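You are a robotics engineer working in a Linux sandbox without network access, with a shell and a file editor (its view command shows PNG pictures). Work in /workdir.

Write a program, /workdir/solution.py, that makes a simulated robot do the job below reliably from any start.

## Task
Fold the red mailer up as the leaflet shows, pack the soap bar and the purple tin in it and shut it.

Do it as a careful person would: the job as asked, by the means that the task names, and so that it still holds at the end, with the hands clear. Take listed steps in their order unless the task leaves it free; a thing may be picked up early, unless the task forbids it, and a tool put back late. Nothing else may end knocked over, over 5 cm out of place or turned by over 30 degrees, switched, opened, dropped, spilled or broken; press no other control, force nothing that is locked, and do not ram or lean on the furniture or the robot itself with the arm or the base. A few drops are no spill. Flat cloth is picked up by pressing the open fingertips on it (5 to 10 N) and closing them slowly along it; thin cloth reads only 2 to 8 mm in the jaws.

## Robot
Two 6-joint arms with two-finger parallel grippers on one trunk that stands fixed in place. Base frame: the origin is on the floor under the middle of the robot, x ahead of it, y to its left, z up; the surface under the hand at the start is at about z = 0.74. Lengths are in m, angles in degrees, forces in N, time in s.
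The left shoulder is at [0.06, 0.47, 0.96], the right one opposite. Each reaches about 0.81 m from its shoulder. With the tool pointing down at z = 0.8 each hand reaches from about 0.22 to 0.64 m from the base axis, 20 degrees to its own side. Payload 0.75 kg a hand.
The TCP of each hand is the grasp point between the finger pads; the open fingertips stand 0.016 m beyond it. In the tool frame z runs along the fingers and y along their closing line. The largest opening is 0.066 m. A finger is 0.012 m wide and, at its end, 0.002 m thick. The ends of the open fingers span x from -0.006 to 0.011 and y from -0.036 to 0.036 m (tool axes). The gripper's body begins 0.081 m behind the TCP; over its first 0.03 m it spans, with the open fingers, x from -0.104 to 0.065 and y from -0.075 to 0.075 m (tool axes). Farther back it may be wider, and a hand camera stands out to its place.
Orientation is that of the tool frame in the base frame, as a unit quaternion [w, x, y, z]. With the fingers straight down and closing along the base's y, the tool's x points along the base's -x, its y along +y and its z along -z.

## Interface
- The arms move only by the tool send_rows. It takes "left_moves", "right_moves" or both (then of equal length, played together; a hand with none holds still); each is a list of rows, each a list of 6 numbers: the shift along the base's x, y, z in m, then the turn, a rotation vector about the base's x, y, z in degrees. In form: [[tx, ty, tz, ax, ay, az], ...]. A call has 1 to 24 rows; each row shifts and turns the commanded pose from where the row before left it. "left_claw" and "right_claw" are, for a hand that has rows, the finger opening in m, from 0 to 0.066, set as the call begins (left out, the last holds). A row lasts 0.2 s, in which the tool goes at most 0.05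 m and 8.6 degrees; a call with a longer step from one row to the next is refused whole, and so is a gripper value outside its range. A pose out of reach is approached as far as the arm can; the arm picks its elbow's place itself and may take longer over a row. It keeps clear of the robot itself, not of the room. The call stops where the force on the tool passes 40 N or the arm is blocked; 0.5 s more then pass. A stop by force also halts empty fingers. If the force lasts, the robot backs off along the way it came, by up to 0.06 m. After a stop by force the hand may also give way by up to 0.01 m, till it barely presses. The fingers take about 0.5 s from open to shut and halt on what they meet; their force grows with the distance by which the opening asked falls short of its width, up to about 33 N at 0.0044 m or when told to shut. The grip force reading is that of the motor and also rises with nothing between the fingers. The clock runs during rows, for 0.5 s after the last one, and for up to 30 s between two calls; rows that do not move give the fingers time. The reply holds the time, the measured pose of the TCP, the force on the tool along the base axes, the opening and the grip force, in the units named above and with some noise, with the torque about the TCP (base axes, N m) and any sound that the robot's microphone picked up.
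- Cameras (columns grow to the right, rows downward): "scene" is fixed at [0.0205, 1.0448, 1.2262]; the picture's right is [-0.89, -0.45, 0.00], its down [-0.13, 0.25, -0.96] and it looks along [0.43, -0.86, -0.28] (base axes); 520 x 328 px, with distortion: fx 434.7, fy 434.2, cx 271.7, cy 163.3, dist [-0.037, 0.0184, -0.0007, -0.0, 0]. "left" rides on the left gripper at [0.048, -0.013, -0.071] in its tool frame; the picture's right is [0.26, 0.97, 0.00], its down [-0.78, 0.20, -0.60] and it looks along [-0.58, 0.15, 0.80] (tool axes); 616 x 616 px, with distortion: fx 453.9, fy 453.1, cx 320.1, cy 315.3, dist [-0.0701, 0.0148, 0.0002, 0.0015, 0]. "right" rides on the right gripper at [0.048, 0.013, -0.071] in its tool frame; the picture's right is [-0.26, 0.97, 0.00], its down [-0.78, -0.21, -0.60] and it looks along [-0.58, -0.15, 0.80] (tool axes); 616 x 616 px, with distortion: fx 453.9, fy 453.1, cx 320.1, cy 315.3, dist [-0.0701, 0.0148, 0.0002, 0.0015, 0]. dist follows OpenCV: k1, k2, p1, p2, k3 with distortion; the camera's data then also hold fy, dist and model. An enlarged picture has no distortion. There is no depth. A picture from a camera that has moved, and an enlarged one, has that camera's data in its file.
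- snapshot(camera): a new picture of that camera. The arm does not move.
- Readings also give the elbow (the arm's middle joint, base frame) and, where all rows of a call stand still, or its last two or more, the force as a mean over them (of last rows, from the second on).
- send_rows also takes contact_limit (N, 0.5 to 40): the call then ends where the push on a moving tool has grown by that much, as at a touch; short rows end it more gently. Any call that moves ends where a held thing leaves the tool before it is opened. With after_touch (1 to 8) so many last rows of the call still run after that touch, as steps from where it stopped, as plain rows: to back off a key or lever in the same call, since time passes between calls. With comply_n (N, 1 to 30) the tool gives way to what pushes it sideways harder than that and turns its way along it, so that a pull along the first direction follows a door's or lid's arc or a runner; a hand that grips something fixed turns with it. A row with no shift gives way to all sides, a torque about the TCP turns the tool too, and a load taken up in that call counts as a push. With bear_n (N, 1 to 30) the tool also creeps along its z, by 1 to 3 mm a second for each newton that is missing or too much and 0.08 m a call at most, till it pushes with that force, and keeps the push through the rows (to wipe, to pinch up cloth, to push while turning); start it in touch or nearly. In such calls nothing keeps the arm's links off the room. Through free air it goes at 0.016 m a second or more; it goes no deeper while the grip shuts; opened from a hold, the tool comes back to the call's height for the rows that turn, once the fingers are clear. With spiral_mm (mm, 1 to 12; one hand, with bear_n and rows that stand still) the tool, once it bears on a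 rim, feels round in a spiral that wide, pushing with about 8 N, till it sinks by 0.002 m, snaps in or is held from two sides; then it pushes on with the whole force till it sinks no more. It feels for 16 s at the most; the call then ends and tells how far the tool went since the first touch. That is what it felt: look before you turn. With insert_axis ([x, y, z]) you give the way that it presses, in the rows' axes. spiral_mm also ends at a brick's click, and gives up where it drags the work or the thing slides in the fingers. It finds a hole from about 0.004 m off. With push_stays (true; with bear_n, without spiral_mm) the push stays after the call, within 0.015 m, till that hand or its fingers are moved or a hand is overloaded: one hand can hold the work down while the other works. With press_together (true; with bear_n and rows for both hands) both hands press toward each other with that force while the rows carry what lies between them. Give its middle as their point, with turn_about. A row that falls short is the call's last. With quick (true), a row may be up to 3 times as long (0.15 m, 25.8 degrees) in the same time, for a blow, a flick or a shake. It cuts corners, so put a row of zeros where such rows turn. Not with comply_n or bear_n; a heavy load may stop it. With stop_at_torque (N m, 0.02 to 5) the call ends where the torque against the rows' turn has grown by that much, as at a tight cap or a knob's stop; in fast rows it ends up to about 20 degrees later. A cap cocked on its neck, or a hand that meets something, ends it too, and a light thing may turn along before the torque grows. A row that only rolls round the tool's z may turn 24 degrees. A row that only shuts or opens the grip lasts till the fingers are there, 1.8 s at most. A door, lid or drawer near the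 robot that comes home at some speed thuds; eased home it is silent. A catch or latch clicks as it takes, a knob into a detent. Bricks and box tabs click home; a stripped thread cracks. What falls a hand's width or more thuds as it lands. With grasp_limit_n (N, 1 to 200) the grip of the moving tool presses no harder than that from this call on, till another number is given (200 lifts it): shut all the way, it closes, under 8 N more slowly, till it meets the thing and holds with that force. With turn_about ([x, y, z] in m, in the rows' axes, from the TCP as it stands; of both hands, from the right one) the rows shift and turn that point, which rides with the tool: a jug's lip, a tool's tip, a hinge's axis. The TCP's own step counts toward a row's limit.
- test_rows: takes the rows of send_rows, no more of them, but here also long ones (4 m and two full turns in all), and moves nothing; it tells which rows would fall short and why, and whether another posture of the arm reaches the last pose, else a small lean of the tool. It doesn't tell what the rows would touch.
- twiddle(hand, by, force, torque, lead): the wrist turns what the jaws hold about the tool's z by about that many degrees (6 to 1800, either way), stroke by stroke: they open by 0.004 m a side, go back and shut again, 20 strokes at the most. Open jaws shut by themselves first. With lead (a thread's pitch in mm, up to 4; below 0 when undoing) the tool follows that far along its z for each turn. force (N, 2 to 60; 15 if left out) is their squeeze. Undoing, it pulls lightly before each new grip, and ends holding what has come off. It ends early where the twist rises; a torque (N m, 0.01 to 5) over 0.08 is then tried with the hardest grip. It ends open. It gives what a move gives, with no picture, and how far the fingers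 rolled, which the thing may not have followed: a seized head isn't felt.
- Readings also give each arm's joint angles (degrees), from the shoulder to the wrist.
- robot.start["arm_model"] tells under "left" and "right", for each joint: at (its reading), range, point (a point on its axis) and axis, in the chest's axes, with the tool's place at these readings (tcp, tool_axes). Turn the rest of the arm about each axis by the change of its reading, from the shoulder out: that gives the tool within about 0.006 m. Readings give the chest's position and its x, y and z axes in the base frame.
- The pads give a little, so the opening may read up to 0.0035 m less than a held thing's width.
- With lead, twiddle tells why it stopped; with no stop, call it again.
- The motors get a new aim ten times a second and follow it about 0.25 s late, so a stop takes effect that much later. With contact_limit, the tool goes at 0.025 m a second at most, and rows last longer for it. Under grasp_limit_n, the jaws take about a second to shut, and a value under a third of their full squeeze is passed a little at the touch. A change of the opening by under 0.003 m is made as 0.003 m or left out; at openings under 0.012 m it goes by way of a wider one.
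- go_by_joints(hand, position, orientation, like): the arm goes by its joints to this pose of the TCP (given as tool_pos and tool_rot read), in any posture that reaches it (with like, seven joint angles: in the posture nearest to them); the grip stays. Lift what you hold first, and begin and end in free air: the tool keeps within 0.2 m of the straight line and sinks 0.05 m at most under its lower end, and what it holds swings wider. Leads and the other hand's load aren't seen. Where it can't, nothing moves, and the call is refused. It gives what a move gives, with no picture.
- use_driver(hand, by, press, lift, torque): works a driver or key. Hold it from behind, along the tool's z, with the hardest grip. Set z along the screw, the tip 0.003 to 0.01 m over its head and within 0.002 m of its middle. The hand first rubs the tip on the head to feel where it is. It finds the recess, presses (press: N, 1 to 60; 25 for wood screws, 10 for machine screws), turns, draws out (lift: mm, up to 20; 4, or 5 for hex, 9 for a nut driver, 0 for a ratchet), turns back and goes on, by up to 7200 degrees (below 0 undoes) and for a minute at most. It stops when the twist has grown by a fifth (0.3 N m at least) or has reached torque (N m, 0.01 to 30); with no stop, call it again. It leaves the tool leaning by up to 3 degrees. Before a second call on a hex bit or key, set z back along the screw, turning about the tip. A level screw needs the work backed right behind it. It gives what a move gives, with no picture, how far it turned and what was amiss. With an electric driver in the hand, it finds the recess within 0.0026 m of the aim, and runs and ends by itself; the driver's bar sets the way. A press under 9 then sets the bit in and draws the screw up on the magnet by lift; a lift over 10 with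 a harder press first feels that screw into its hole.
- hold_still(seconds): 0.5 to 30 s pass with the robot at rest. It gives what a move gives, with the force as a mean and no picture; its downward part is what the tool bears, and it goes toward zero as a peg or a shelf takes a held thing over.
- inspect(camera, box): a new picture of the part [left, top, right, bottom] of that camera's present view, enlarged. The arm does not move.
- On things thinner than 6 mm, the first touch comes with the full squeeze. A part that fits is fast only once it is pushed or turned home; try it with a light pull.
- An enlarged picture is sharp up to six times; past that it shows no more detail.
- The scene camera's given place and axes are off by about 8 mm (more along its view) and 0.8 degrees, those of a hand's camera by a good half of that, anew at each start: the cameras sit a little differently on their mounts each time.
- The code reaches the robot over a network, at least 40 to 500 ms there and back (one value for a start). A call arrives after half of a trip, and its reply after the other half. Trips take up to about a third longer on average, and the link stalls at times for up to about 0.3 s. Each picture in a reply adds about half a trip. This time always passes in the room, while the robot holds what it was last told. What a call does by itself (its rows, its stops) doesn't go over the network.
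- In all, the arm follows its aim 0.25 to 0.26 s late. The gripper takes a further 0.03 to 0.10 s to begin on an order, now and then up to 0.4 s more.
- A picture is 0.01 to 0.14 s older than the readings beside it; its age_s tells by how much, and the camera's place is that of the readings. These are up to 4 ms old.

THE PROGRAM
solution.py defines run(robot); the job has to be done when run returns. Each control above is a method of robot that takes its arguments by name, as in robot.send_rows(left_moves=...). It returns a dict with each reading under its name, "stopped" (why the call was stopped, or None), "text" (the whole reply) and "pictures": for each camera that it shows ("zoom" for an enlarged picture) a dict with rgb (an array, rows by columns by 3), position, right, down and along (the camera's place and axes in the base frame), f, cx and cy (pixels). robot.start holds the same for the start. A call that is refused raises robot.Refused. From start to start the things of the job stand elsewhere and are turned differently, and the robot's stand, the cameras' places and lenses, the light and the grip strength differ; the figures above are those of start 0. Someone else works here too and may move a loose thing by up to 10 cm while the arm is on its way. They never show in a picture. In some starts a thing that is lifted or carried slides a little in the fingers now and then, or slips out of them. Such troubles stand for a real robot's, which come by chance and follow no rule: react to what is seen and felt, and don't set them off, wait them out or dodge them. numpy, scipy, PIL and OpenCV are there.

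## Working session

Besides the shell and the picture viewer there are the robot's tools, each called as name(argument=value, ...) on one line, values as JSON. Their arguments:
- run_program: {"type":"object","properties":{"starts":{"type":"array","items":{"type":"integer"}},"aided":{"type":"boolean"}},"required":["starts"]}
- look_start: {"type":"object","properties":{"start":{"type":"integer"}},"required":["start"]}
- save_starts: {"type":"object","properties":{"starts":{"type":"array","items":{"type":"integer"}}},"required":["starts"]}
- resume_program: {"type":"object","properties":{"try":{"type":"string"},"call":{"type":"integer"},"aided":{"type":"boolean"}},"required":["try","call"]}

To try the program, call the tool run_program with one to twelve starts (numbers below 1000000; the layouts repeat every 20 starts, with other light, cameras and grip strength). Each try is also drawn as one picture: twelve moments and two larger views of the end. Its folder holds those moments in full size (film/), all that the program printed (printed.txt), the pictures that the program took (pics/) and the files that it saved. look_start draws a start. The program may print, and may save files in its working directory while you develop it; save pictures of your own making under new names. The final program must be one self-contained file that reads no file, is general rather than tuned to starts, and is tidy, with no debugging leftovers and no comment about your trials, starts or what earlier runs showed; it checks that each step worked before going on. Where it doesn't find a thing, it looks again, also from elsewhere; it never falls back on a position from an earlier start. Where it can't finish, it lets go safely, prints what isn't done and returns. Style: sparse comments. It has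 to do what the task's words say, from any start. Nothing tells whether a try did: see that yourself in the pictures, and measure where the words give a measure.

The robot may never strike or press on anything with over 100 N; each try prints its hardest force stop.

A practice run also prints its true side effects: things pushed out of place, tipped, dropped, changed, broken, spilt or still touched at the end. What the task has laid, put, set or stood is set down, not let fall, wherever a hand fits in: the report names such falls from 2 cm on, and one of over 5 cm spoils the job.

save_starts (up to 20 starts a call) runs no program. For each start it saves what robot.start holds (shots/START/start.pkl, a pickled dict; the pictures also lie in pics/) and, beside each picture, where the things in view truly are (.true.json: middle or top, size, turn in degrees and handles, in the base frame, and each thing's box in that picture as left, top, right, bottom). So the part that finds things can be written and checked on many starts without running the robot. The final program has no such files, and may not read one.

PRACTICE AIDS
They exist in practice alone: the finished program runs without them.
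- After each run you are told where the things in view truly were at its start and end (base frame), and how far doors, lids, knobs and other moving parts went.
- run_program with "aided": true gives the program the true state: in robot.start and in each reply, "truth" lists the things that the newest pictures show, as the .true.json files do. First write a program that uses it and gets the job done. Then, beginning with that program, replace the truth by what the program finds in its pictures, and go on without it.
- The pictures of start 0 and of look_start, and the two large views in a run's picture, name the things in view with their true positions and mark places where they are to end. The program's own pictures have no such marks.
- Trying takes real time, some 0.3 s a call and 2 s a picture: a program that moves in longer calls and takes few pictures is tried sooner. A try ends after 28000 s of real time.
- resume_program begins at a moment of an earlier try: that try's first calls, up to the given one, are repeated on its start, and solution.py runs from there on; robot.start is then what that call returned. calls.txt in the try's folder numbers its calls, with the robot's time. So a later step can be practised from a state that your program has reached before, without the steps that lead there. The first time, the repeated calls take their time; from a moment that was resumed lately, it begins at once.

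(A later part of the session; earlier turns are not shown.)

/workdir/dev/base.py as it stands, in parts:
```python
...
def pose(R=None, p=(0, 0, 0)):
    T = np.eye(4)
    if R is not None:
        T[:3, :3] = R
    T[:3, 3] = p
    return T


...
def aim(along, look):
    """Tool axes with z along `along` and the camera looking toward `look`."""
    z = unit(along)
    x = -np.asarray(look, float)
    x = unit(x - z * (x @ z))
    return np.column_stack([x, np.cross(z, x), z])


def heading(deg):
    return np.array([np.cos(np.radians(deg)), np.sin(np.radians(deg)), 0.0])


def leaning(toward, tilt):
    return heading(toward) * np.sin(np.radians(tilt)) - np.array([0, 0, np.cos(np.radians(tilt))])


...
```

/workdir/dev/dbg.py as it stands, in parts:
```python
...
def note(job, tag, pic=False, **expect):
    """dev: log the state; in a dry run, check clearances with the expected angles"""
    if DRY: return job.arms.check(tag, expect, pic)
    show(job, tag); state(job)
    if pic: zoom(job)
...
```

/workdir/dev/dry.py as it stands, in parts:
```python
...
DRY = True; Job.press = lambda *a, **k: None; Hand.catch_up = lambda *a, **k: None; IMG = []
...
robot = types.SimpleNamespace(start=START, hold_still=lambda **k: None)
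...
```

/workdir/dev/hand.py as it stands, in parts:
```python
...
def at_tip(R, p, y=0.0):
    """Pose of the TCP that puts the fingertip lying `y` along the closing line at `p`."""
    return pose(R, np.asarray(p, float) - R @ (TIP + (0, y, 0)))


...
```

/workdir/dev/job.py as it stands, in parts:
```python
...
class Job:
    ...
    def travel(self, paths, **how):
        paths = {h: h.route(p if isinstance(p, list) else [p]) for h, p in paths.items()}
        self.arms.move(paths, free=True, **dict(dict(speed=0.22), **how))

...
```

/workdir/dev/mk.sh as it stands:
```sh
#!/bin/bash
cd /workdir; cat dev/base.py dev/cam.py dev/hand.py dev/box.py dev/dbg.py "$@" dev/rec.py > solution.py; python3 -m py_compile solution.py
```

```bash
cd /workdir; cat dev/geom.py dev/dry.py; ls runs | tail -15; ls runs/041_start1 | head -30; ls runs/041_start1/pics | wc -l; du -sh runs; df -h . | tail -1
```

```text
# offline geometry: hands, arms, box; clearance and drawing
import sys, pickle, numpy as np, cv2
from scipy.spatial import ConvexHull
exec(open('/workdir/dev/base.py').read()); exec(open('/workdir/dev/cam.py').read()); exec(open('/workdir/dev/hand.py').read())
np.set_printoptions(suppress=True, linewidth=200, precision=1)
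START = pickle.load(open('/workdir/shots/1/start.pkl', 'rb'))
CH = {s: Chain(START, s) for s in SIDES}
def boxpts(x, y, z): return np.array([(a, b, c) for a in x for b in y for c in z], float)
def cyl(p, q, r, n=8):
    p, q = np.array(p, float), np.array(q, float); d = unit(q - p); a = unit(np.cross(d, [0.3, 0.5, 0.8])); b = np.cross(d, a)
    ring = np.array([np.cos(t) * a + np.sin(t) * b for t in np.arange(n) * 2 * np.pi / n]) * r
    return np.vstack([p + ring, q + ring])
def gripper(w):
    h = w * 500
    P = {}
    for s in (1, -1):
        P['f%+d' % s] = np.vstack([boxpts((-4, 9), (s * h, s * (h + 2.5)), (16.5,)), boxpts((-19, 23), (s * (h + 4), s * (h + 23)), (-30,)), boxpts((-25, 28), (s * (h + 6), s * (h + 27)), (-52, -72))])
    P['rail'] = boxpts((-37, 33), (-75, 75), (-72, -100))
    P['motor'] = cyl((0, 0, -97), (0, 0, -175), 33)
    P['block'] = np.vstack([boxpts((-60, -110), (-22, 22), (-90, -137)), boxpts((-30,), (-15, 15), (-100, -120))])
    P['cam'] = boxpts((33, 65), (-28, 28), (-68, -95))
    return {k: v / 1000 for k, v in P.items()}
def hand_parts(T, w, side=None, q=None):
    P = {k: apply(T, v) for k, v in gripper(w).items()}
    if side:
        q, miss = CH[side].solve(T, q if q is not None else seed(side, T))
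        _, pts, ax = CH[side].frames(q)
        P['wrist'] = cyl(pts[4] - ax[4] * .035, pts[4] + ax[4] * .035, .035)
        P['fore'] = cyl(pts[3] - (pts[4] - pts[3]) * 1.3, pts[4], .033)
        P['upper'] = cyl(pts[1], pts[2], .035)
        return P, q, miss
    return P
def seed(side, T):
    c = CH[side]; w = T[:3, 3] - .205 * T[:3, 2]
    best = None
    for q6 in (-90, 0, 90):
        q = np.array([-np.degrees(np.arctan2(w[1] - c.point[0][1], w[0] - c.point[0][0])), 30, 70, 0, 70, q6])
        q, m = c.solve(T, q)
        sc = m * 1000 + abs(q[3]) / 90 + abs(q[5]) / 400
        if best is None or sc < best[0]: best = (sc, q)
    return best[1]
HALF = dict(
 floor=[(-54, -88.3), (54, -88.3), (54, 88.3), (-54, 88.3)],
 F=[(-108.5, -84.8), (-54, -84.8), (-54, 84.8), (-108.5, 84.8)], B=[(54, -84.8), (109, -84.8), (109, 84.8), (54, 84.8)],
 lid=[(109, -76.9), (213.5, -76.9), (213.5, 76.9), (109, 76.9)],
 tuck=[(213.5, -71.5), (241, -71.5), (251, -69), (258, -62), (261, -52), (261, 52), (258, 62), (251, 69), (241, 71.5), (213.5, 71.5)],
 Fe=[(-106.8, 84.8), (-105, 110), (-91, 135), (-60, 135), (-56, 131), (-56, 84.8)], Be=[(106.8, 84.8), (105, 110), (91, 135), (60, 135), (56, 131), (56, 84.8)],
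 O=[(-54.3, 88.3), (-54.3, 143.4), (54.3, 143.4), (54.3, 88.3)], T=[(-50.5, 143.4), (-50.3, 150), (50.3, 150), (50.5, 143.4)],
 I=[(-50.3, 150), (-48, 202.5), (48, 202.5), (50.3, 150)], t1=[(19, 202.5), (21, 205.5), (36, 205.5), (38, 202.5)], t2=[(-19, 202.5), (-21, 205.5), (-36, 205.5), (-38, 202.5)],
 W=[(111, 76.9), (114, 88), (122, 100), (137, 112), (154, 122), (190, 122), (205, 76.9)])
def panel_frames(a):
    g = lambda k: a.get(k, 0)
    def H(p, ax, d): return about(np.array([p[0], p[1], 1.5]) / 1000, ax, d)
    T = {'floor': np.eye(4), 'F': H((-54, 0), (0, 1, 0), g('F')), 'B': H((54, 0), (0, -1, 0), g('B'))}
    T['lid'] = T['B'] @ H((109, 0), (0, -1, 0), g('lid')); T['tuck'] = T['lid'] @ H((213.5, 0), (0, -1, 0), g('tuck'))
    for c, s in (('l', 1), ('r', -1)):
        for k, par, v in (('Fe', 'F', 84.8), ('Be', 'B', 84.8), ('O', 'floor', 88.3), ('T', c + 'O', 143.4), ('I', c + 'T', 150), ('W', 'lid', 76.9)):
            T[c + k] = T[par] @ H((0, s * v), (s, 0, 0), g(c + k))
        T[c + 't1'] = T[c + 't2'] = T[c + 'I']
    return T
def box_parts(B, a):
    P = {}
    for k, T in panel_frames(a).items():
        o = np.array(HALF[k] if k in HALF else HALF[k[1:]], float)
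        if k not in HALF and k[0] == 'r': o = o * (1, -1)
        P[k] = apply(B @ T, np.vstack([np.c_[o, np.full(len(o), z)] for z in (0, 3)]) / 1000)
    return P
def cdist(A, B, it=40):
    """distance of two convex hulls (Frank-Wolfe on the difference); negative: rough depth"""
    d = A.mean(0) - B.mean(0)
    from scipy.optimize import nnls
    D = (A[:, None] - B[None]).reshape(-1, 3)
    try: eq = ConvexHull(D).equations
    except Exception: eq = ConvexHull(D, qhull_options='QJ').equations
    m = eq[:, 3].max()
    if m <= 0: return m
    x, _ = nnls(np.vstack([D.T, np.ones(len(D)) * 10]), [0, 0, 0, 10])
    return np.linalg.norm(D.T @ x)
def clear(P, Q, skip=lambda a, b: False, far=.04):
    best = (far, '', '')
    for a, A in P.items():
        for b, Bq in Q.items():
            if skip(a, b): continue
            lo = np.maximum(A.min(0) - Bq.max(0), Bq.min(0) - A.max(0)).max()
            if lo > max(best[0], 0): continue
            d = cdist(A, Bq)
            if d < best[0]: best = (d, a, b)
    return best
def draw(groups, eye, at, size=(600, 450), f=None, label=''):
    eye, at = np.array(eye, float), np.array(at, float); z = unit(at - eye); x = unit(np.cross(z, (0, 0, 1)) if abs(z[2]) < .999 else np.array([0, -1., 0])); y = np.cross(z, x)
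    f = f or size[0] * np.linalg.norm(at - eye) / .55
    img = np.full((size[1], size[0], 3), (200, 170, 140), np.uint8); Z = np.zeros((size[1], size[0]))
    gx, gy = np.meshgrid(np.arange(size[0]), np.arange(size[1]))
    for parts, col in groups:
        for V in parts.values():
            h = ConvexHull(V); C = (V - eye) @ np.array([x, y, z]).T; px = C[:, :2] / C[:, 2:] * f + np.array(size) / 2
            for s, e in zip(h.simplices, h.equations):
                if e[:3] @ eye + e[3] < 0 or C[s, 2].min() < .02: continue
                lo = np.clip(px[s].min(0).astype(int), 0, size); hi = np.clip(px[s].max(0).astype(int) + 2, 0, size)
                if (hi <= lo).any(): continue
                m = np.zeros((hi[1] - lo[1], hi[0] - lo[0]), np.uint8); cv2.fillConvexPoly(m, np.round((px[s] - lo) * 16).astype(np.int32), 1, shift=4)
                n = np.array([x, y, z]) @ e[:3]; d = n @ C[s[0]]
                sl = (slice(lo[1], hi[1]), slice(lo[0], hi[0]))
                iz = np.clip((n[0] * (gx[sl] - size[0] / 2) / f + n[1] * (gy[sl] - size[1] / 2) / f + n[2]) / d, 1 / C[s, 2].max(), 1 / C[s, 2].min())
                k = (m > 0) & (iz > Z[sl]); Z[sl][k] = iz[k]
                img[sl][k] = np.array(col) * (.55 + .45 * e[:3] @ unit([-.3, -.5, .8]))
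    cv2.putText(img, label, (5, 18), 0, .5, (0, 0, 0), 1)
    return img
def scene(B, a, hands, label='', views=((-.6, -.5, .45), (0, -1, .02)), at=None, size=(600, 450), span=.55):
    G = [(box_parts(B, a), (70, 80, 240))]
    for s, (T, w) in hands.items(): G.append((hand_parts(T, w, s)[0], (90, 160, 90) if s == 'left' else (170, 110, 90)))
    at = apply(B, (0, 0, .07)) if at is None else at
    return [draw(G, at + B[:3, :3] @ unit(v) * 1.5, at, size, size[0] * 1.5 / span, label) for v in views]
def save(imgs, n=2, path='/workdir/pics/a.png'):
    imgs = list(imgs) + [imgs[0] * 0] * (-len(imgs) % n)
    cv2.imwrite(path, np.vstack([np.hstack(imgs[i:i + n]) for i in range(0, len(imgs), n)]))
def report(B, a, hands):
    P = {s: hand_parts(T, w, s) for s, (T, w) in hands.items()}; bp = box_parts(B, a); out = ''
    fm = lambda c: '%.0f %s-%s' % (c[0] * 1000, c[1], c[2])
    for s, (p, q, miss) in P.items():
        out += '%s q%s miss%.0f table %.0f box %s | ' % (s[0], np.round(q).astype(int), miss * 1000, min(v[:, 2].min() for k, v in p.items() if k[0:2] not in ('f+', 'f-')) * 1000 - 740, fm(clear(p, bp)))
    if len(P) == 2: out += 'hands ' + fm(clear(P['left'][0], P['right'][0]))
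    return out
# dry run: python3 dev/dry.py files... ; checks reach and clearances between notes
import sys, os, types
exec(open('/workdir/dev/geom.py').read())
os.chdir('/tmp')
for f in ['dev/box.py', 'dev/dbg.py'] + [a for a in sys.argv[1:] if a.endswith('.py')]: exec(open('/workdir/' + f).read())
ONLY = [a for a in sys.argv[1:] if not a.endswith('.py') and not a.isdigit()]; FROM = max([int(a) for a in sys.argv[1:] if a.isdigit()] + [0]); STAGE = 0
DRY = True; Job.press = lambda *a, **k: None; Hand.catch_up = lambda *a, **k: None; IMG = []
LONG = {v: k for k, v in SHORT.items()}
def log(*a): pass
def state(*a, **k): pass
def zoom(*a, **k): pass
def show(*a, **k): pass
def stages(job, todo):
    global STAGE
    for STAGE, f in enumerate(todo): f()
class Arms:
    _c = 0
    @property
    def clicks(self):
        Arms._c += 1; return Arms._c
    def __init__(self, robot):
        self.robot = robot
        self.left, self.right = (Hand(robot.start, s) for s in SIDES); self.hands = (self.left, self.right); self.trace = []; self.was = {}; self.reply = {}
    def move(self, paths, speed=0.15, grip=None, push=None, rest=0, free=False, **k):
        paths = {h: [h.goal] + (p if isinstance(p, list) else [p]) for h, p in paths.items()}
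        for h, w in (grip or {}).items(): h.opening = h.width = w
        marks = {h: np.cumsum([0] + [max(np.linalg.norm(gap(a, b)[:3]) / .015, np.degrees(np.linalg.norm(gap(a, b)[3:])) / 6, 1e-6) for a, b in zip(p, p[1:])]) for h, p in paths.items()}
        n = int(np.ceil(max([m[-1] for m in marks.values()] + [1])))
        for t in np.arange(1, n + 1) / n:
            for h, p in paths.items():
                s = np.interp(t * marks[h][-1], marks[h], np.arange(len(p))); i = min(int(s), len(p) - 2)
                h.goal = blend(p[i], p[i + 1], s - i)
                q, h.short = h.chain.solve(h.goal, h.q_goal + h.offset); h.dq = np.abs(q - h.offset - h.q_goal).max(); h.q = h.q_goal = q - h.offset
            self.trace.append({h.side: (h.goal, h.opening, h.q + h.offset, getattr(h, 'short', 0), getattr(h, 'dq', 0), h in paths) for h in self.hands})
        return True
    def settle(self, *a, **k): pass
    def wait(self, *a, **k): pass
    def take(self, *a): pass
    def check(self, tag, expect, pic):
        box = JOB.box; now = {SHORT[k]: v for k, v in box.angle.items()}; now.update(self.was); end = dict(now, **expect)
        tr, self.trace = self.trace, []; self.was.update(expect)
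        for k, v in expect.items(): box.angle[LONG[k]] = v
        if not tr or STAGE < FROM or (ONLY and not any(str(tag).startswith(o) for o in ONLY)): return
        worst = {}; FING = {}
        def low(k, c):
            if k not in worst or c[0] < worst[k][0]: worst[k] = c
        for i, st in enumerate(tr):
            t = (i + 1) / len(tr); a = {k: now[k] + (end[k] - now[k]) * t for k in now}; bp = box_parts(box.place, a); P = {}
            for s, (T, w, q, miss, dq, moved) in st.items():
                P[s] = hand_parts(T, w, s, q)[0]; c = s[0]
                fing = {k: v for k, v in P[s].items() if k[:2] in ('f+', 'f-')}
                low(c + ' body', clear({k: v for k, v in P[s].items() if k not in fing}, bp, far=.03) + ('%.1f' % t,))
                for y in bp:
                    if y == 'floor' or (y[1:] == 'O' and a[y] == 0) or y[1:] in ('t1', 't2'): continue
                    d = clear(fing, {y: bp[y]}, far=.006)
                    if d[1]: FING[c] = dict(FING.get(c, {}), **{y: min(d[0], FING.get(c, {}).get(y, 1))})
                z, k = min((v[:, 2].min() - .74, k) for k, v in P[s].items() if k[:2] not in ('f+', 'f-')); low(c + ' table', (min(z, .03), k, '', '%.1f' % t))
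                low(c + ' plat', clear(P[s], {'p': boxpts((-.2, .165), (-.38, .38), (.6, .85))}, far=.03) + ('%.1f' % t,))
                if miss > .001: low(c + ' MISS', (-miss, '', '', '%.1f' % t))
                if abs(q[4]) < 15: low(c + ' q5', (abs(q[4]) / 1000, '', '', '%.1f' % t))
                if dq > 15: low(c + ' dq', (-dq / 1000, '', '', '%.1f' % t))
                m = np.minimum(q - CH[s].range[:, 0], CH[s].range[:, 1] - q); m[2] -= 15
                if m.min() < 6: low(c + ' lim', (m.min() / 1000, 'q%d' % (m.argmin() + 1), '', '%.1f' % t))
            low('hands', clear(P['left'], P['right'], far=.03) + ('%.1f' % t,))
        print('%-10s' % str(tag), *['%s[%s]' % (c, ' '.join('%s%+.0f' % (y, d * 1000) for y, d in v.items())) for c, v in FING.items()], '; '.join('%s %.0f %s-%s@%s' % (k, c[0] * 1000, c[1], c[2], c[3]) for k, c in worst.items() if c[0] < .0299), '| q', *[np.round(st[s][2]).astype(int).tolist() for s in SIDES if st[s][5]])
        if pic: IMG.extend(scene(box.place, end, {s: st[s][:2] for s in SIDES}, str(tag), size=(400, 300), span=.55, views=VIEWS))
VIEWS = ((-.7, -.5, .45), (0, -1, .02), (-1, 0, .02), (0, 0, 1))
robot = types.SimpleNamespace(start=START, hold_still=lambda **k: None)
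run(robot)
if IMG: save(IMG, len(VIEWS))
035_start1
036_start1
037_start1
038_start1
039_start1
040_start1
041_start1
042_start1
043_start1
044_start1
045_start1
046_start1
047_start1
048_start1
049_start1
calls.txt
ck194.pkl
ck247.pkl
ck303.pkl
ck345.pkl
ck403.pkl
ck460.pkl
ck521.pkl
ck581.pkl
film
film.png
log.txt
pics
printed.txt
solution.py
tape.pkl
368
1.8G	runs
/dev/vda        252G  3.4G   78G   5% /
```

```bash
cd /workdir; cat dev/mont.py; python3 dev/mont.py 4 480 $(for i in 0 1 2 3 4 5 6 7 8 9 10 11 12 13 14 15 16 17 18 19; do ls shots/$i/pics/*scene.png; done); ls shots/1 shots/1/pics; ls runs/004_start1 runs/00[5-9]*
```

```text
import sys,cv2,numpy as np,glob
def mont(ims,out,n=4,w=480,labels=None):
    L=[]
    for i,im in enumerate(ims):
        if isinstance(im,str):
            lab=im.split('/')[-1][:-4]; im=cv2.imread(im)
        else: lab=str(i) if labels is None else labels[i]
        h=int(im.shape[0]*w/im.shape[1]); im=cv2.resize(im,(w,h),interpolation=cv2.INTER_AREA if w<im.shape[1] else cv2.INTER_CUBIC)
        cv2.putText(im,lab,(4,16),0,0.5,(0,255,0),1); L.append(im)
    rows=[]
    for i in range(0,len(L),n):
        r=L[i:i+n]; H=max(x.shape[0] for x in r)
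        r=[np.vstack([x,np.zeros((H-x.shape[0],w,3),np.uint8)]) for x in r]
        r+= [np.zeros((H,w,3),np.uint8)]*(n-len(r))
        rows.append(np.hstack(r))
    cv2.imwrite(out,np.vstack(rows))
if __name__=='__main__':
    mont(sys.argv[3:],'/workdir/pics/a.png',int(sys.argv[1]),int(sys.argv[2]))
shots/1:
pics
start.pkl

shots/1/pics:
000_left.json
000_left.png
000_left.true.json
000_right.json
000_right.png
000_right.true.json
000_scene.json
000_scene.png
000_scene.true.json
runs/004_start1:
calls.txt
film
film.png
log.pkl
pics
printed.txt
solution.py

runs/005_start1:
calls.txt
film
film.png
log.pkl
pics
printed.txt
solution.py

runs/005_start6:
calls.txt
film
film.png
log.pkl
pics
printed.txt
solution.py

runs/006_start1:
calls.txt
film
film.png
log.txt
pics
printed.txt
solution.py

runs/007_start1:
calls.txt
film
film.png
log.pkl
log.txt
pics
printed.txt
solution.py

runs/008_start1:
calls.txt
film
film.png
log.txt
pics
printed.txt
solution.py

runs/009_start1:
calls.txt
film
film.png
log.pkl
log.txt
pics
printed.txt
solution.py
```

View /workdir/pics/a.png

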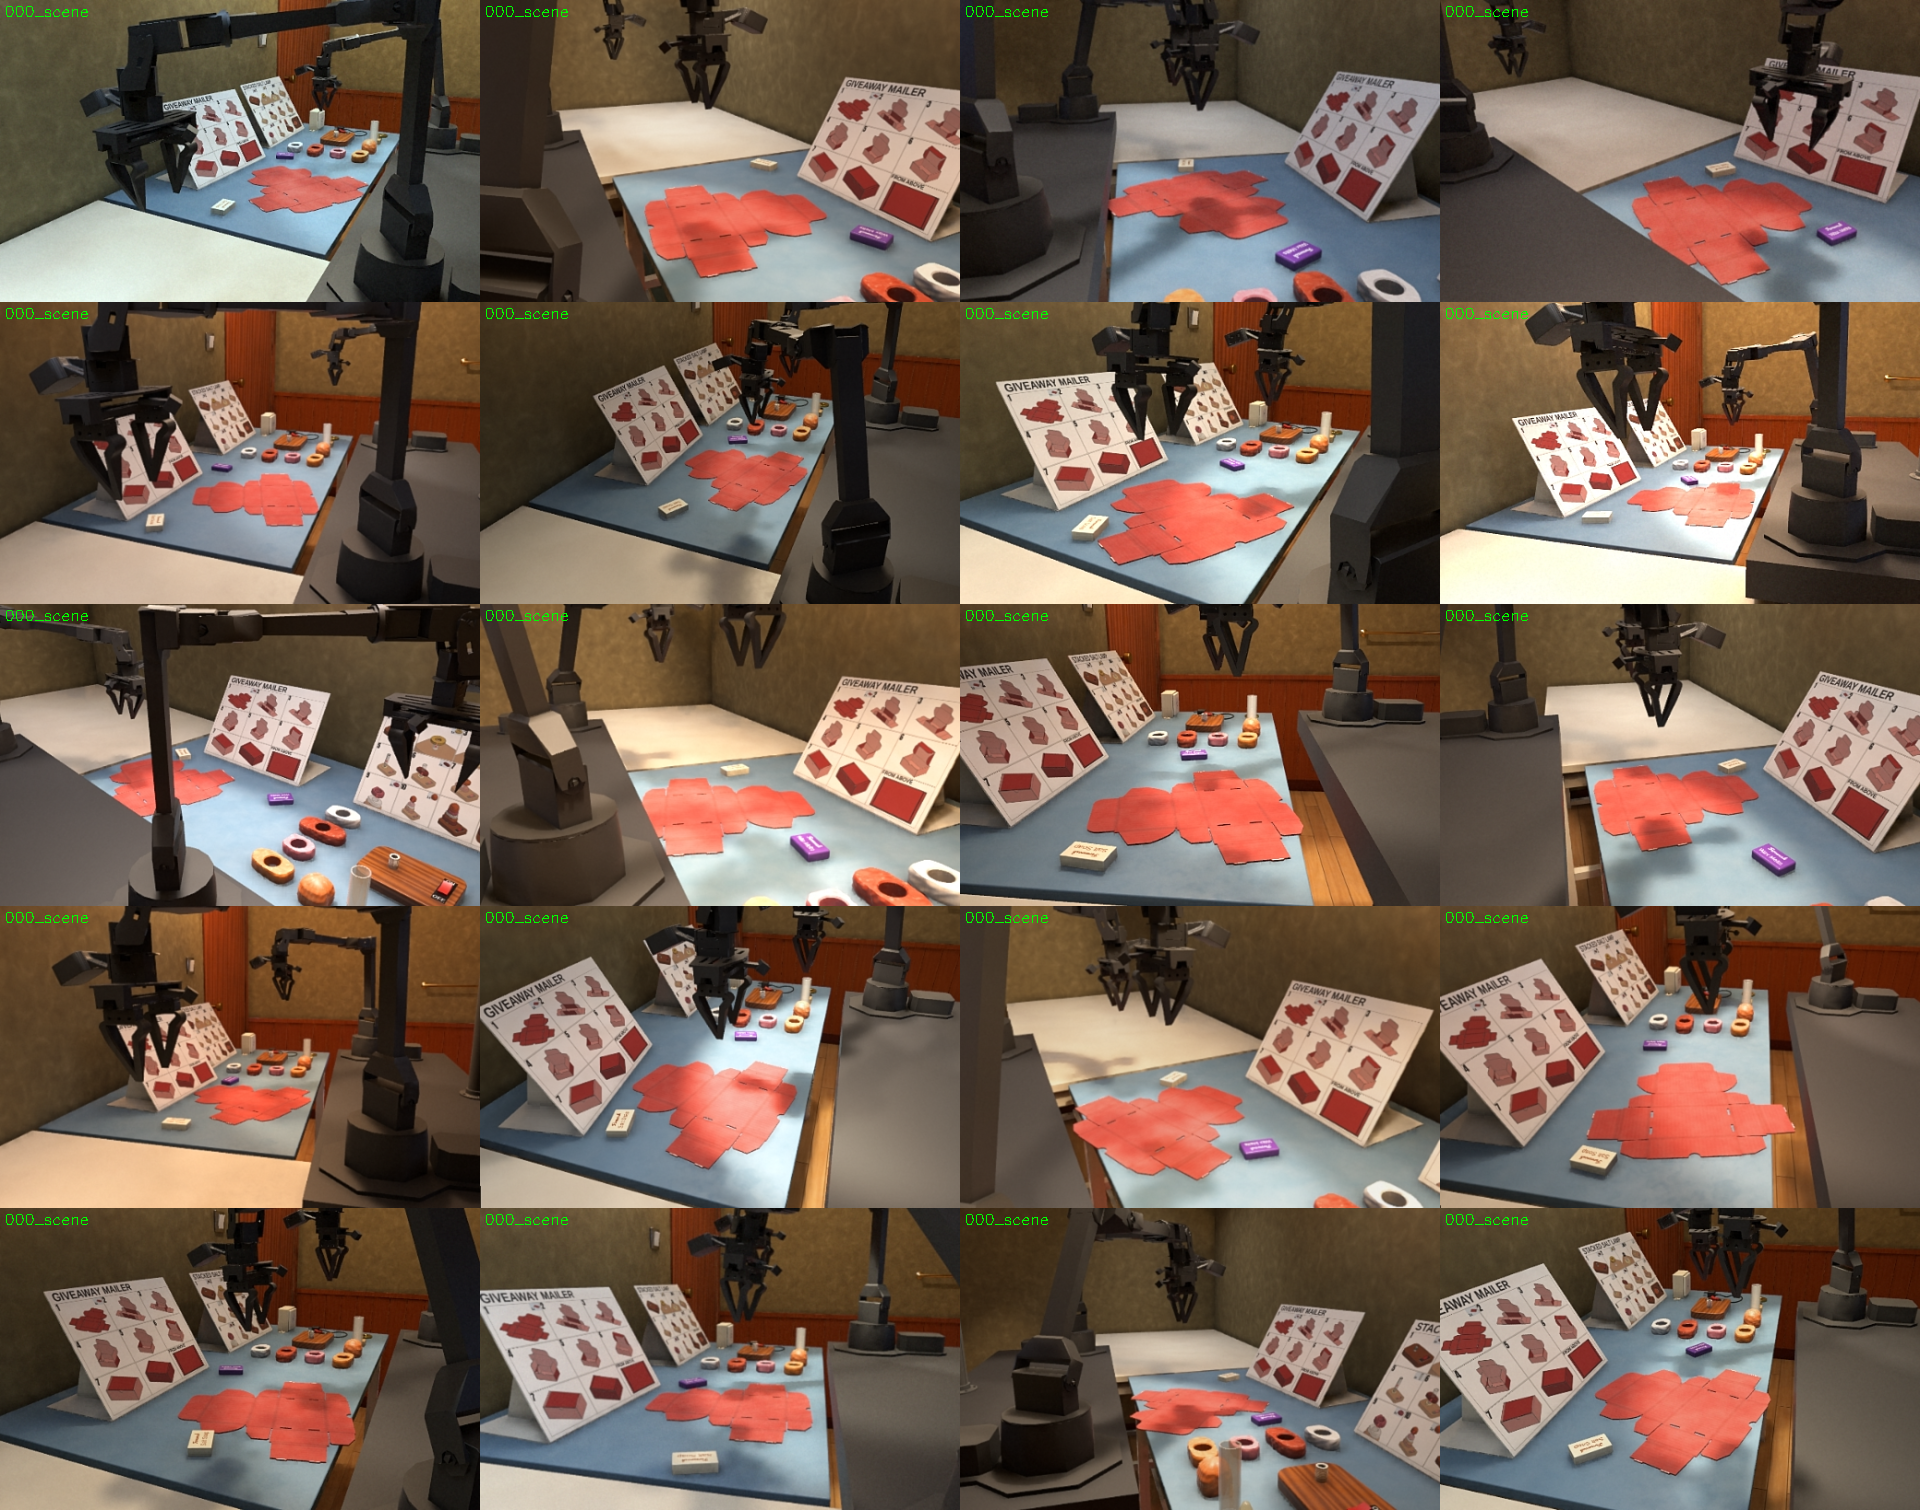

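```bash
cd /workdir; for r in runs/004_start1 runs/005_start1 runs/005_start6; do echo $r; python3 dev/t3.py $r 2>&1 | grep -v '^ *\[' | cut -c1-220; done; cat runs/005_start6/solution.py | tail -40; python3 dev/mont.py 5 380 $(ls runs/005_start6/pics/*left.png | head -15)
```

```text
runs/004_start1
left off+cam 129.3 tcp rms [0.89 1.06 1.11] off [ 0.4  0.4  0.1 -0.9 -0.9  0.8] sag [ 0.  0.  0. -0. -0.  0.] cam [0.  0.3 0.2 2.  2.8 2.3] 
left +sag 106.5 tcp rms [0.86 1.05 1.31] off [ 0.4  0.1 -0.4 -0.9 -0.9  0.8] sag [ 0.    0.04  0.15 -0.4  -0.77  0.  ] cam [0.  0.3 0.1 2.1 3.4 1.8] 
left +base 50.5 tcp rms [0.72 0.64 1.12] off [ 0.   0.2  0.1 -0.8 -0.9  0.6] sag [ 0.    0.02  0.09 -0.01 -0.24 -0.  ] cam [-0.1  0.2  0.1  3.   2.4  2.5] 
left +gain 76.5 tcp rms [0.73 0.92 1.46] off [ 0.6  0.6 -0.7 -1.  -1.1  0.9] sag [-0.    0.01  0.23 -1.18 -1.02 -0.  ] cam [0.  0.3 0.1 2.5 3.5 0.1] 
left +all 27.1 tcp rms [0.67 0.58 1.08] off [-0.4  0.2  0.4 -0.8 -0.8  0.7] sag [-0.    0.06 -0.03 -0.36 -0.34 -0.  ] cam [-0.   0.2  0.1  3.   2.8  1.4] [ 0.  -0.6 -0.8  2.5 -1.2 -2.1 -0.3 -0.5 -0.3 -0.2 -0.1 -0.1]
right off+cam 126.0 tcp rms [1.22 1.39 0.73] off [ 0.8 -0.4  1.3 -1.1 -3.2  2.2] sag [-0.  0.  0.  0.  0.  0.] cam [ 0.1 -0.4 -0.3  5.1  2.8 -7.6] 
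right +sag 110.0 tcp rms [1.15 1.38 0.88] off [ 0.8 -0.8  1.1 -1.1 -3.2  2.2] sag [-0.    0.04  0.06  0.43 -0.18  0.  ] cam [ 0.1 -0.4 -0.3  5.1  2.7 -7.2] 
right +base 62.3 tcp rms [0.85 1.11 0.83] off [ 0.4 -0.2  1.  -1.  -3.1  1.8] sag [-0.    0.    0.01  0.42  0.27  0.  ] cam [ 0.1 -0.3 -0.2  4.   3.2 -6.7] 
right +gain 99.5 tcp rms [1.24 1.28 0.99] off [ 0.9 -0.8  1.4 -1.2 -3.3  2.3] sag [-0.    0.07 -0.02 -0.32 -0.04 -0.  ] cam [ 0.1 -0.4 -0.3  4.8  2.7 -8.1] 
right +all 44.9 tcp rms [0.85 1.01 0.96] off [ 0.3 -0.6  1.6 -1.1 -3.   1.6] sag [-0.    0.12 -0.27 -0.28  0.52  0.  ] cam [ 0.2 -0.3 -0.3  3.7  4.3 -7.5] [ 0.1 -0.3 -0.1 -0.7  3.6 -1.4 -0.2 -0.9 -0.4 -0.4  0.1 -0.1]
runs/005_start1
Traceback (most recent call last):
  File "/workdir/dev/t3.py", line 11, in <module>
    ch=Chain(L[0],side); C=inv(read_pose(L[0],side))@View(L[0]['pictures'][side]).read
  File "<string>", line 83, in __init__
KeyError: 'arm_model'
runs/005_start6
Traceback (most recent call last):
  File "/workdir/dev/t3.py", line 11, in <module>
    ch=Chain(L[0],side); C=inv(read_pose(L[0],side))@View(L[0]['pictures'][side]).read
  File "<string>", line 83, in __init__
KeyError: 'arm_model'
            T = T @ about(p, a, d)
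        return T @ self.home, np.array(pts), np.array(axes)

    def jacobian(self, q):
        T, pts, axes = self.frames(q)
        return T, np.vstack([np.cross(axes, T[:3, 3] - pts).T, axes.T])

    def solve(self, goal, q):
        q = np.array(q, float)
        for _ in range(60):
            T, J = self.jacobian(q)
            e = np.r_[goal[:3, 3] - T[:3, 3], rotvec(goal[:3, :3] @ T[:3, :3].T)]
            if np.abs(e).max() < 1e-4:
                break
            d = J.T @ np.linalg.solve(J @ J.T + 1e-5 * np.eye(6), e)
            q = np.clip(q + np.degrees(d) * min(1, 0.3 / np.abs(d).max()), *self.range.T)
        return q, np.abs(e).max()
import pickle, time
LOG=[]
def run(robot):
    rng=np.random.default_rng(0)
    cmd={h:read_pose(robot.start,h) for h in SIDES}
    def go(G,rest):
        n=1;d={}
        for h,T in G.items():
            d[h]=np.r_[T[:3,3]-cmd[h][:3,3],np.degrees(rotvec(T[:3,:3]@cmd[h][:3,:3].T))]
            n=int(max(n,np.ceil(np.linalg.norm(d[h][:3])/0.03),np.ceil(np.linalg.norm(d[h][3:])/8)))
        r=robot.send_rows(**{h+'_moves':[list(d[h]/n)]*n+[[0]*6]*rest for h in G})
        cmd.update(G)
        LOG.append((dict(cmd),rest,{k:v for k,v in r.items() if k not in('pictures','truth','text')}))
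    for i in range(30):
        G={}
        for h,s in (('left',1),('right',-1)):
            G[h]=pose(aim(leaning(-s*rng.uniform(20,100),rng.uniform(5,35)),heading(-s*rng.uniform(10,110))),(rng.uniform(.28,.42),s*rng.uniform(.11,.2),rng.uniform(.81,.9)))
        go(G,0); go(G,0)
        for k in range(3):
            G={h:pose(T[:3,:3],T[:3,3]+rng.normal(size=3)*[.003,.008,.012][k]) for h,T in G.items()}
            for h in G: G[h][2,3]=max(G[h][2,3],0.8)
            go(G,0)
    pickle.dump((robot.start['arm_model'],LOG),open('log.pkl','wb'))
```

View /workdir/pics/a.png

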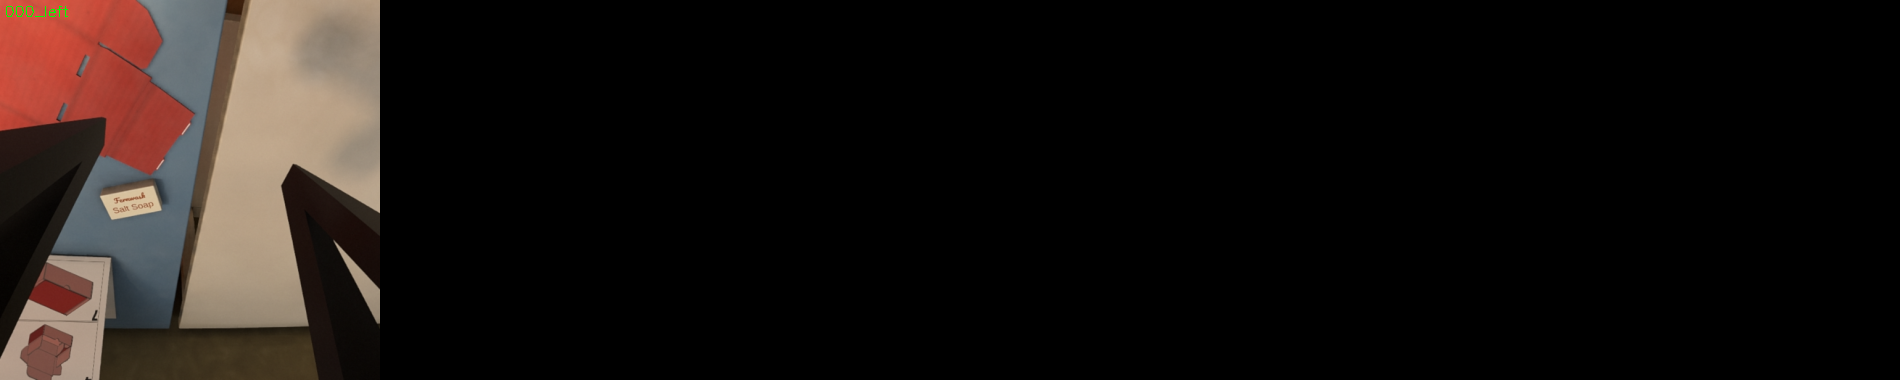

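```bash
cd /workdir; cat > dev/x3.py <<'EOF'

# tip x, y, z, lean toward, tilt, look (left hand; mirrored for the right)
LOOKS = [(0.30, 0.27, 1.0, -60, 0, -60), (0.33, 0.22, 0.99, 0, 0, 10), (0.36, 0.15, 0.84, -60, 35, 30), (0.38, 0.2, 0.85, -90, 45, 0), (0.30, 0.15, 0.83, 0, 8, -25),
         (0.33, 0.19, 0.82, -60, 25, -75), (0.38, 0.17, 0.87, 90, 15, -90), (0.47, 0.17, 0.85, -90, 30, -140), (0.45, 0.13, 0.85, 0, 18, -175), (0.44, 0.15, 0.9, -90, 42, -178),
         (0.40, 0.2, 0.92, -90, 0, -90), (0.34, 0.26, 0.93, -90, 10, -90)]
def run(robot):
    global JOB
    JOB = job = Job(robot); L, R = job.arms.hands
    out = []
    job.travel({h: pose(aim((0, 0, -1), heading(-h.sign * 45)), (0.3, h.sign * 0.33, 1.0)) for h in (L, R)}, speed=.15)
    for x, y, z, toward, tilt, look in LOOKS:
        job.travel({h: at_tip(aim(leaning(h.sign * toward, tilt), heading(h.sign * look)), (x, h.sign * y, z)) for h in (L, R)}, rest=1)
        if DRY: note(job, 'v %s' % look); continue
        for h in (L, R):
            r = robot.snapshot(camera=h.side)
            out.append(dict(side=h.side, pic=r['pictures'][h.side], q=h.q.copy(), read=h.read.copy(), truth=r['truth'], sense=h.sense.copy()))
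    if not DRY:
        r = robot.snapshot(camera='scene'); out.append(dict(side='scene', pic=r['pictures']['scene'], truth=r['truth']))
        pickle.dump((robot.start, out), open('views.pkl', 'wb'))
EOF
python3 dev/dry.py dev/job.py dev/x3.py
```

```text
v -60       | q [40, -8, 107, 0, 81, -20] [40, -8, 107, 0, 81, -20]
v 10        | q [42, 3, 97, 0, 80, 52] [43, 3, 97, 0, 80, 52]
v 30       l q5 13 -@1.0; r q5 13 -@1.0 | q [41, 12, 126, 53, 13, 22] [41, 12, 126, 53, 13, 22]
v 0         | q [20, 17, 122, 67, 46, -31] [20, 17, 122, 67, 46, -31]
v -25       | q [57, 18, 110, -9, 48, 37] [57, 18, 110, -9, 48, 37]
v -75       | q [42, 10, 130, 25, 18, -57] [42, 10, 130, 25, 18, -57]
v -90       | q [48, 30, 82, -10, 80, -39] [48, 30, 82, -10, 80, -39]
v -140      | q [25, 29, 93, 36, 50, -140] [25, 29, 93, 36, 50, -140]
v -175      | q [47, 30, 87, -17, 52, -119] [47, 30, 87, -17, 52, -119]
v -178     l lim 0 q6-@1.0; r lim 0 q6-@1.0 | q [25, 21, 101, 52, 51, 175] [25, 21, 101, 52, 51, 175]
v -90      l lim 5 q6-@0.0; r lim 5 q6-@0.0 | q [39, 18, 90, 0, 72, -51] [39, 18, 90, 0, 72, -51]
v -90       | q [32, -1, 114, 10, 62, -62] [32, -1, 114, 10, 62, -62]
```

```bash
cd /workdir; sed -i 's/(0.36, 0.15, 0.84, -60, 35, 30)/(0.40, 0.16, 0.84, -110, 35, 30)/; s/(0.44, 0.15, 0.9, -90, 42, -178)/(0.44, 0.17, 0.9, -90, 40, -150)/; s/(0.33, 0.19, 0.82, -60, 25, -75)/(0.36, 0.19, 0.82, -80, 25, -75)/' dev/x3.py; python3 dev/dry.py dev/job.py dev/x3.py; dev/mk.sh dev/job.py dev/x3.py
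```

```text
v -60       | q [40, -8, 107, 0, 81, -20] [40, -8, 107, 0, 81, -20]
v 10        | q [42, 3, 97, 0, 80, 52] [43, 3, 97, 0, 80, 52]
v 30        | q [27, 28, 100, 43, 57, 25] [27, 28, 100, 43, 57, 25]
v 0         | q [20, 17, 122, 67, 46, -31] [20, 17, 122, 67, 46, -31]
v -25       | q [57, 18, 110, -9, 48, 37] [57, 18, 110, -9, 48, 37]
v -75       | q [34, 15, 121, 36, 31, -70] [34, 15, 121, 36, 31, -70]
v -90       | q [48, 30, 82, -10, 80, -39] [48, 30, 82, -10, 80, -39]
v -140      | q [25, 29, 93, 36, 50, -140] [25, 29, 93, 36, 50, -140]
v -175      | q [47, 30, 87, -17, 52, -119] [47, 30, 87, -17, 52, -119]
v -150      | q [23, 19, 102, 49, 52, -162] [23, 19, 102, 49, 52, -162]
v -90       | q [39, 18, 90, 0, 72, -51] [39, 18, 90, 0, 72, -51]
v -90       | q [32, -1, 114, 10, 62, -62] [32, -1, 114, 10, 62, -62]
```

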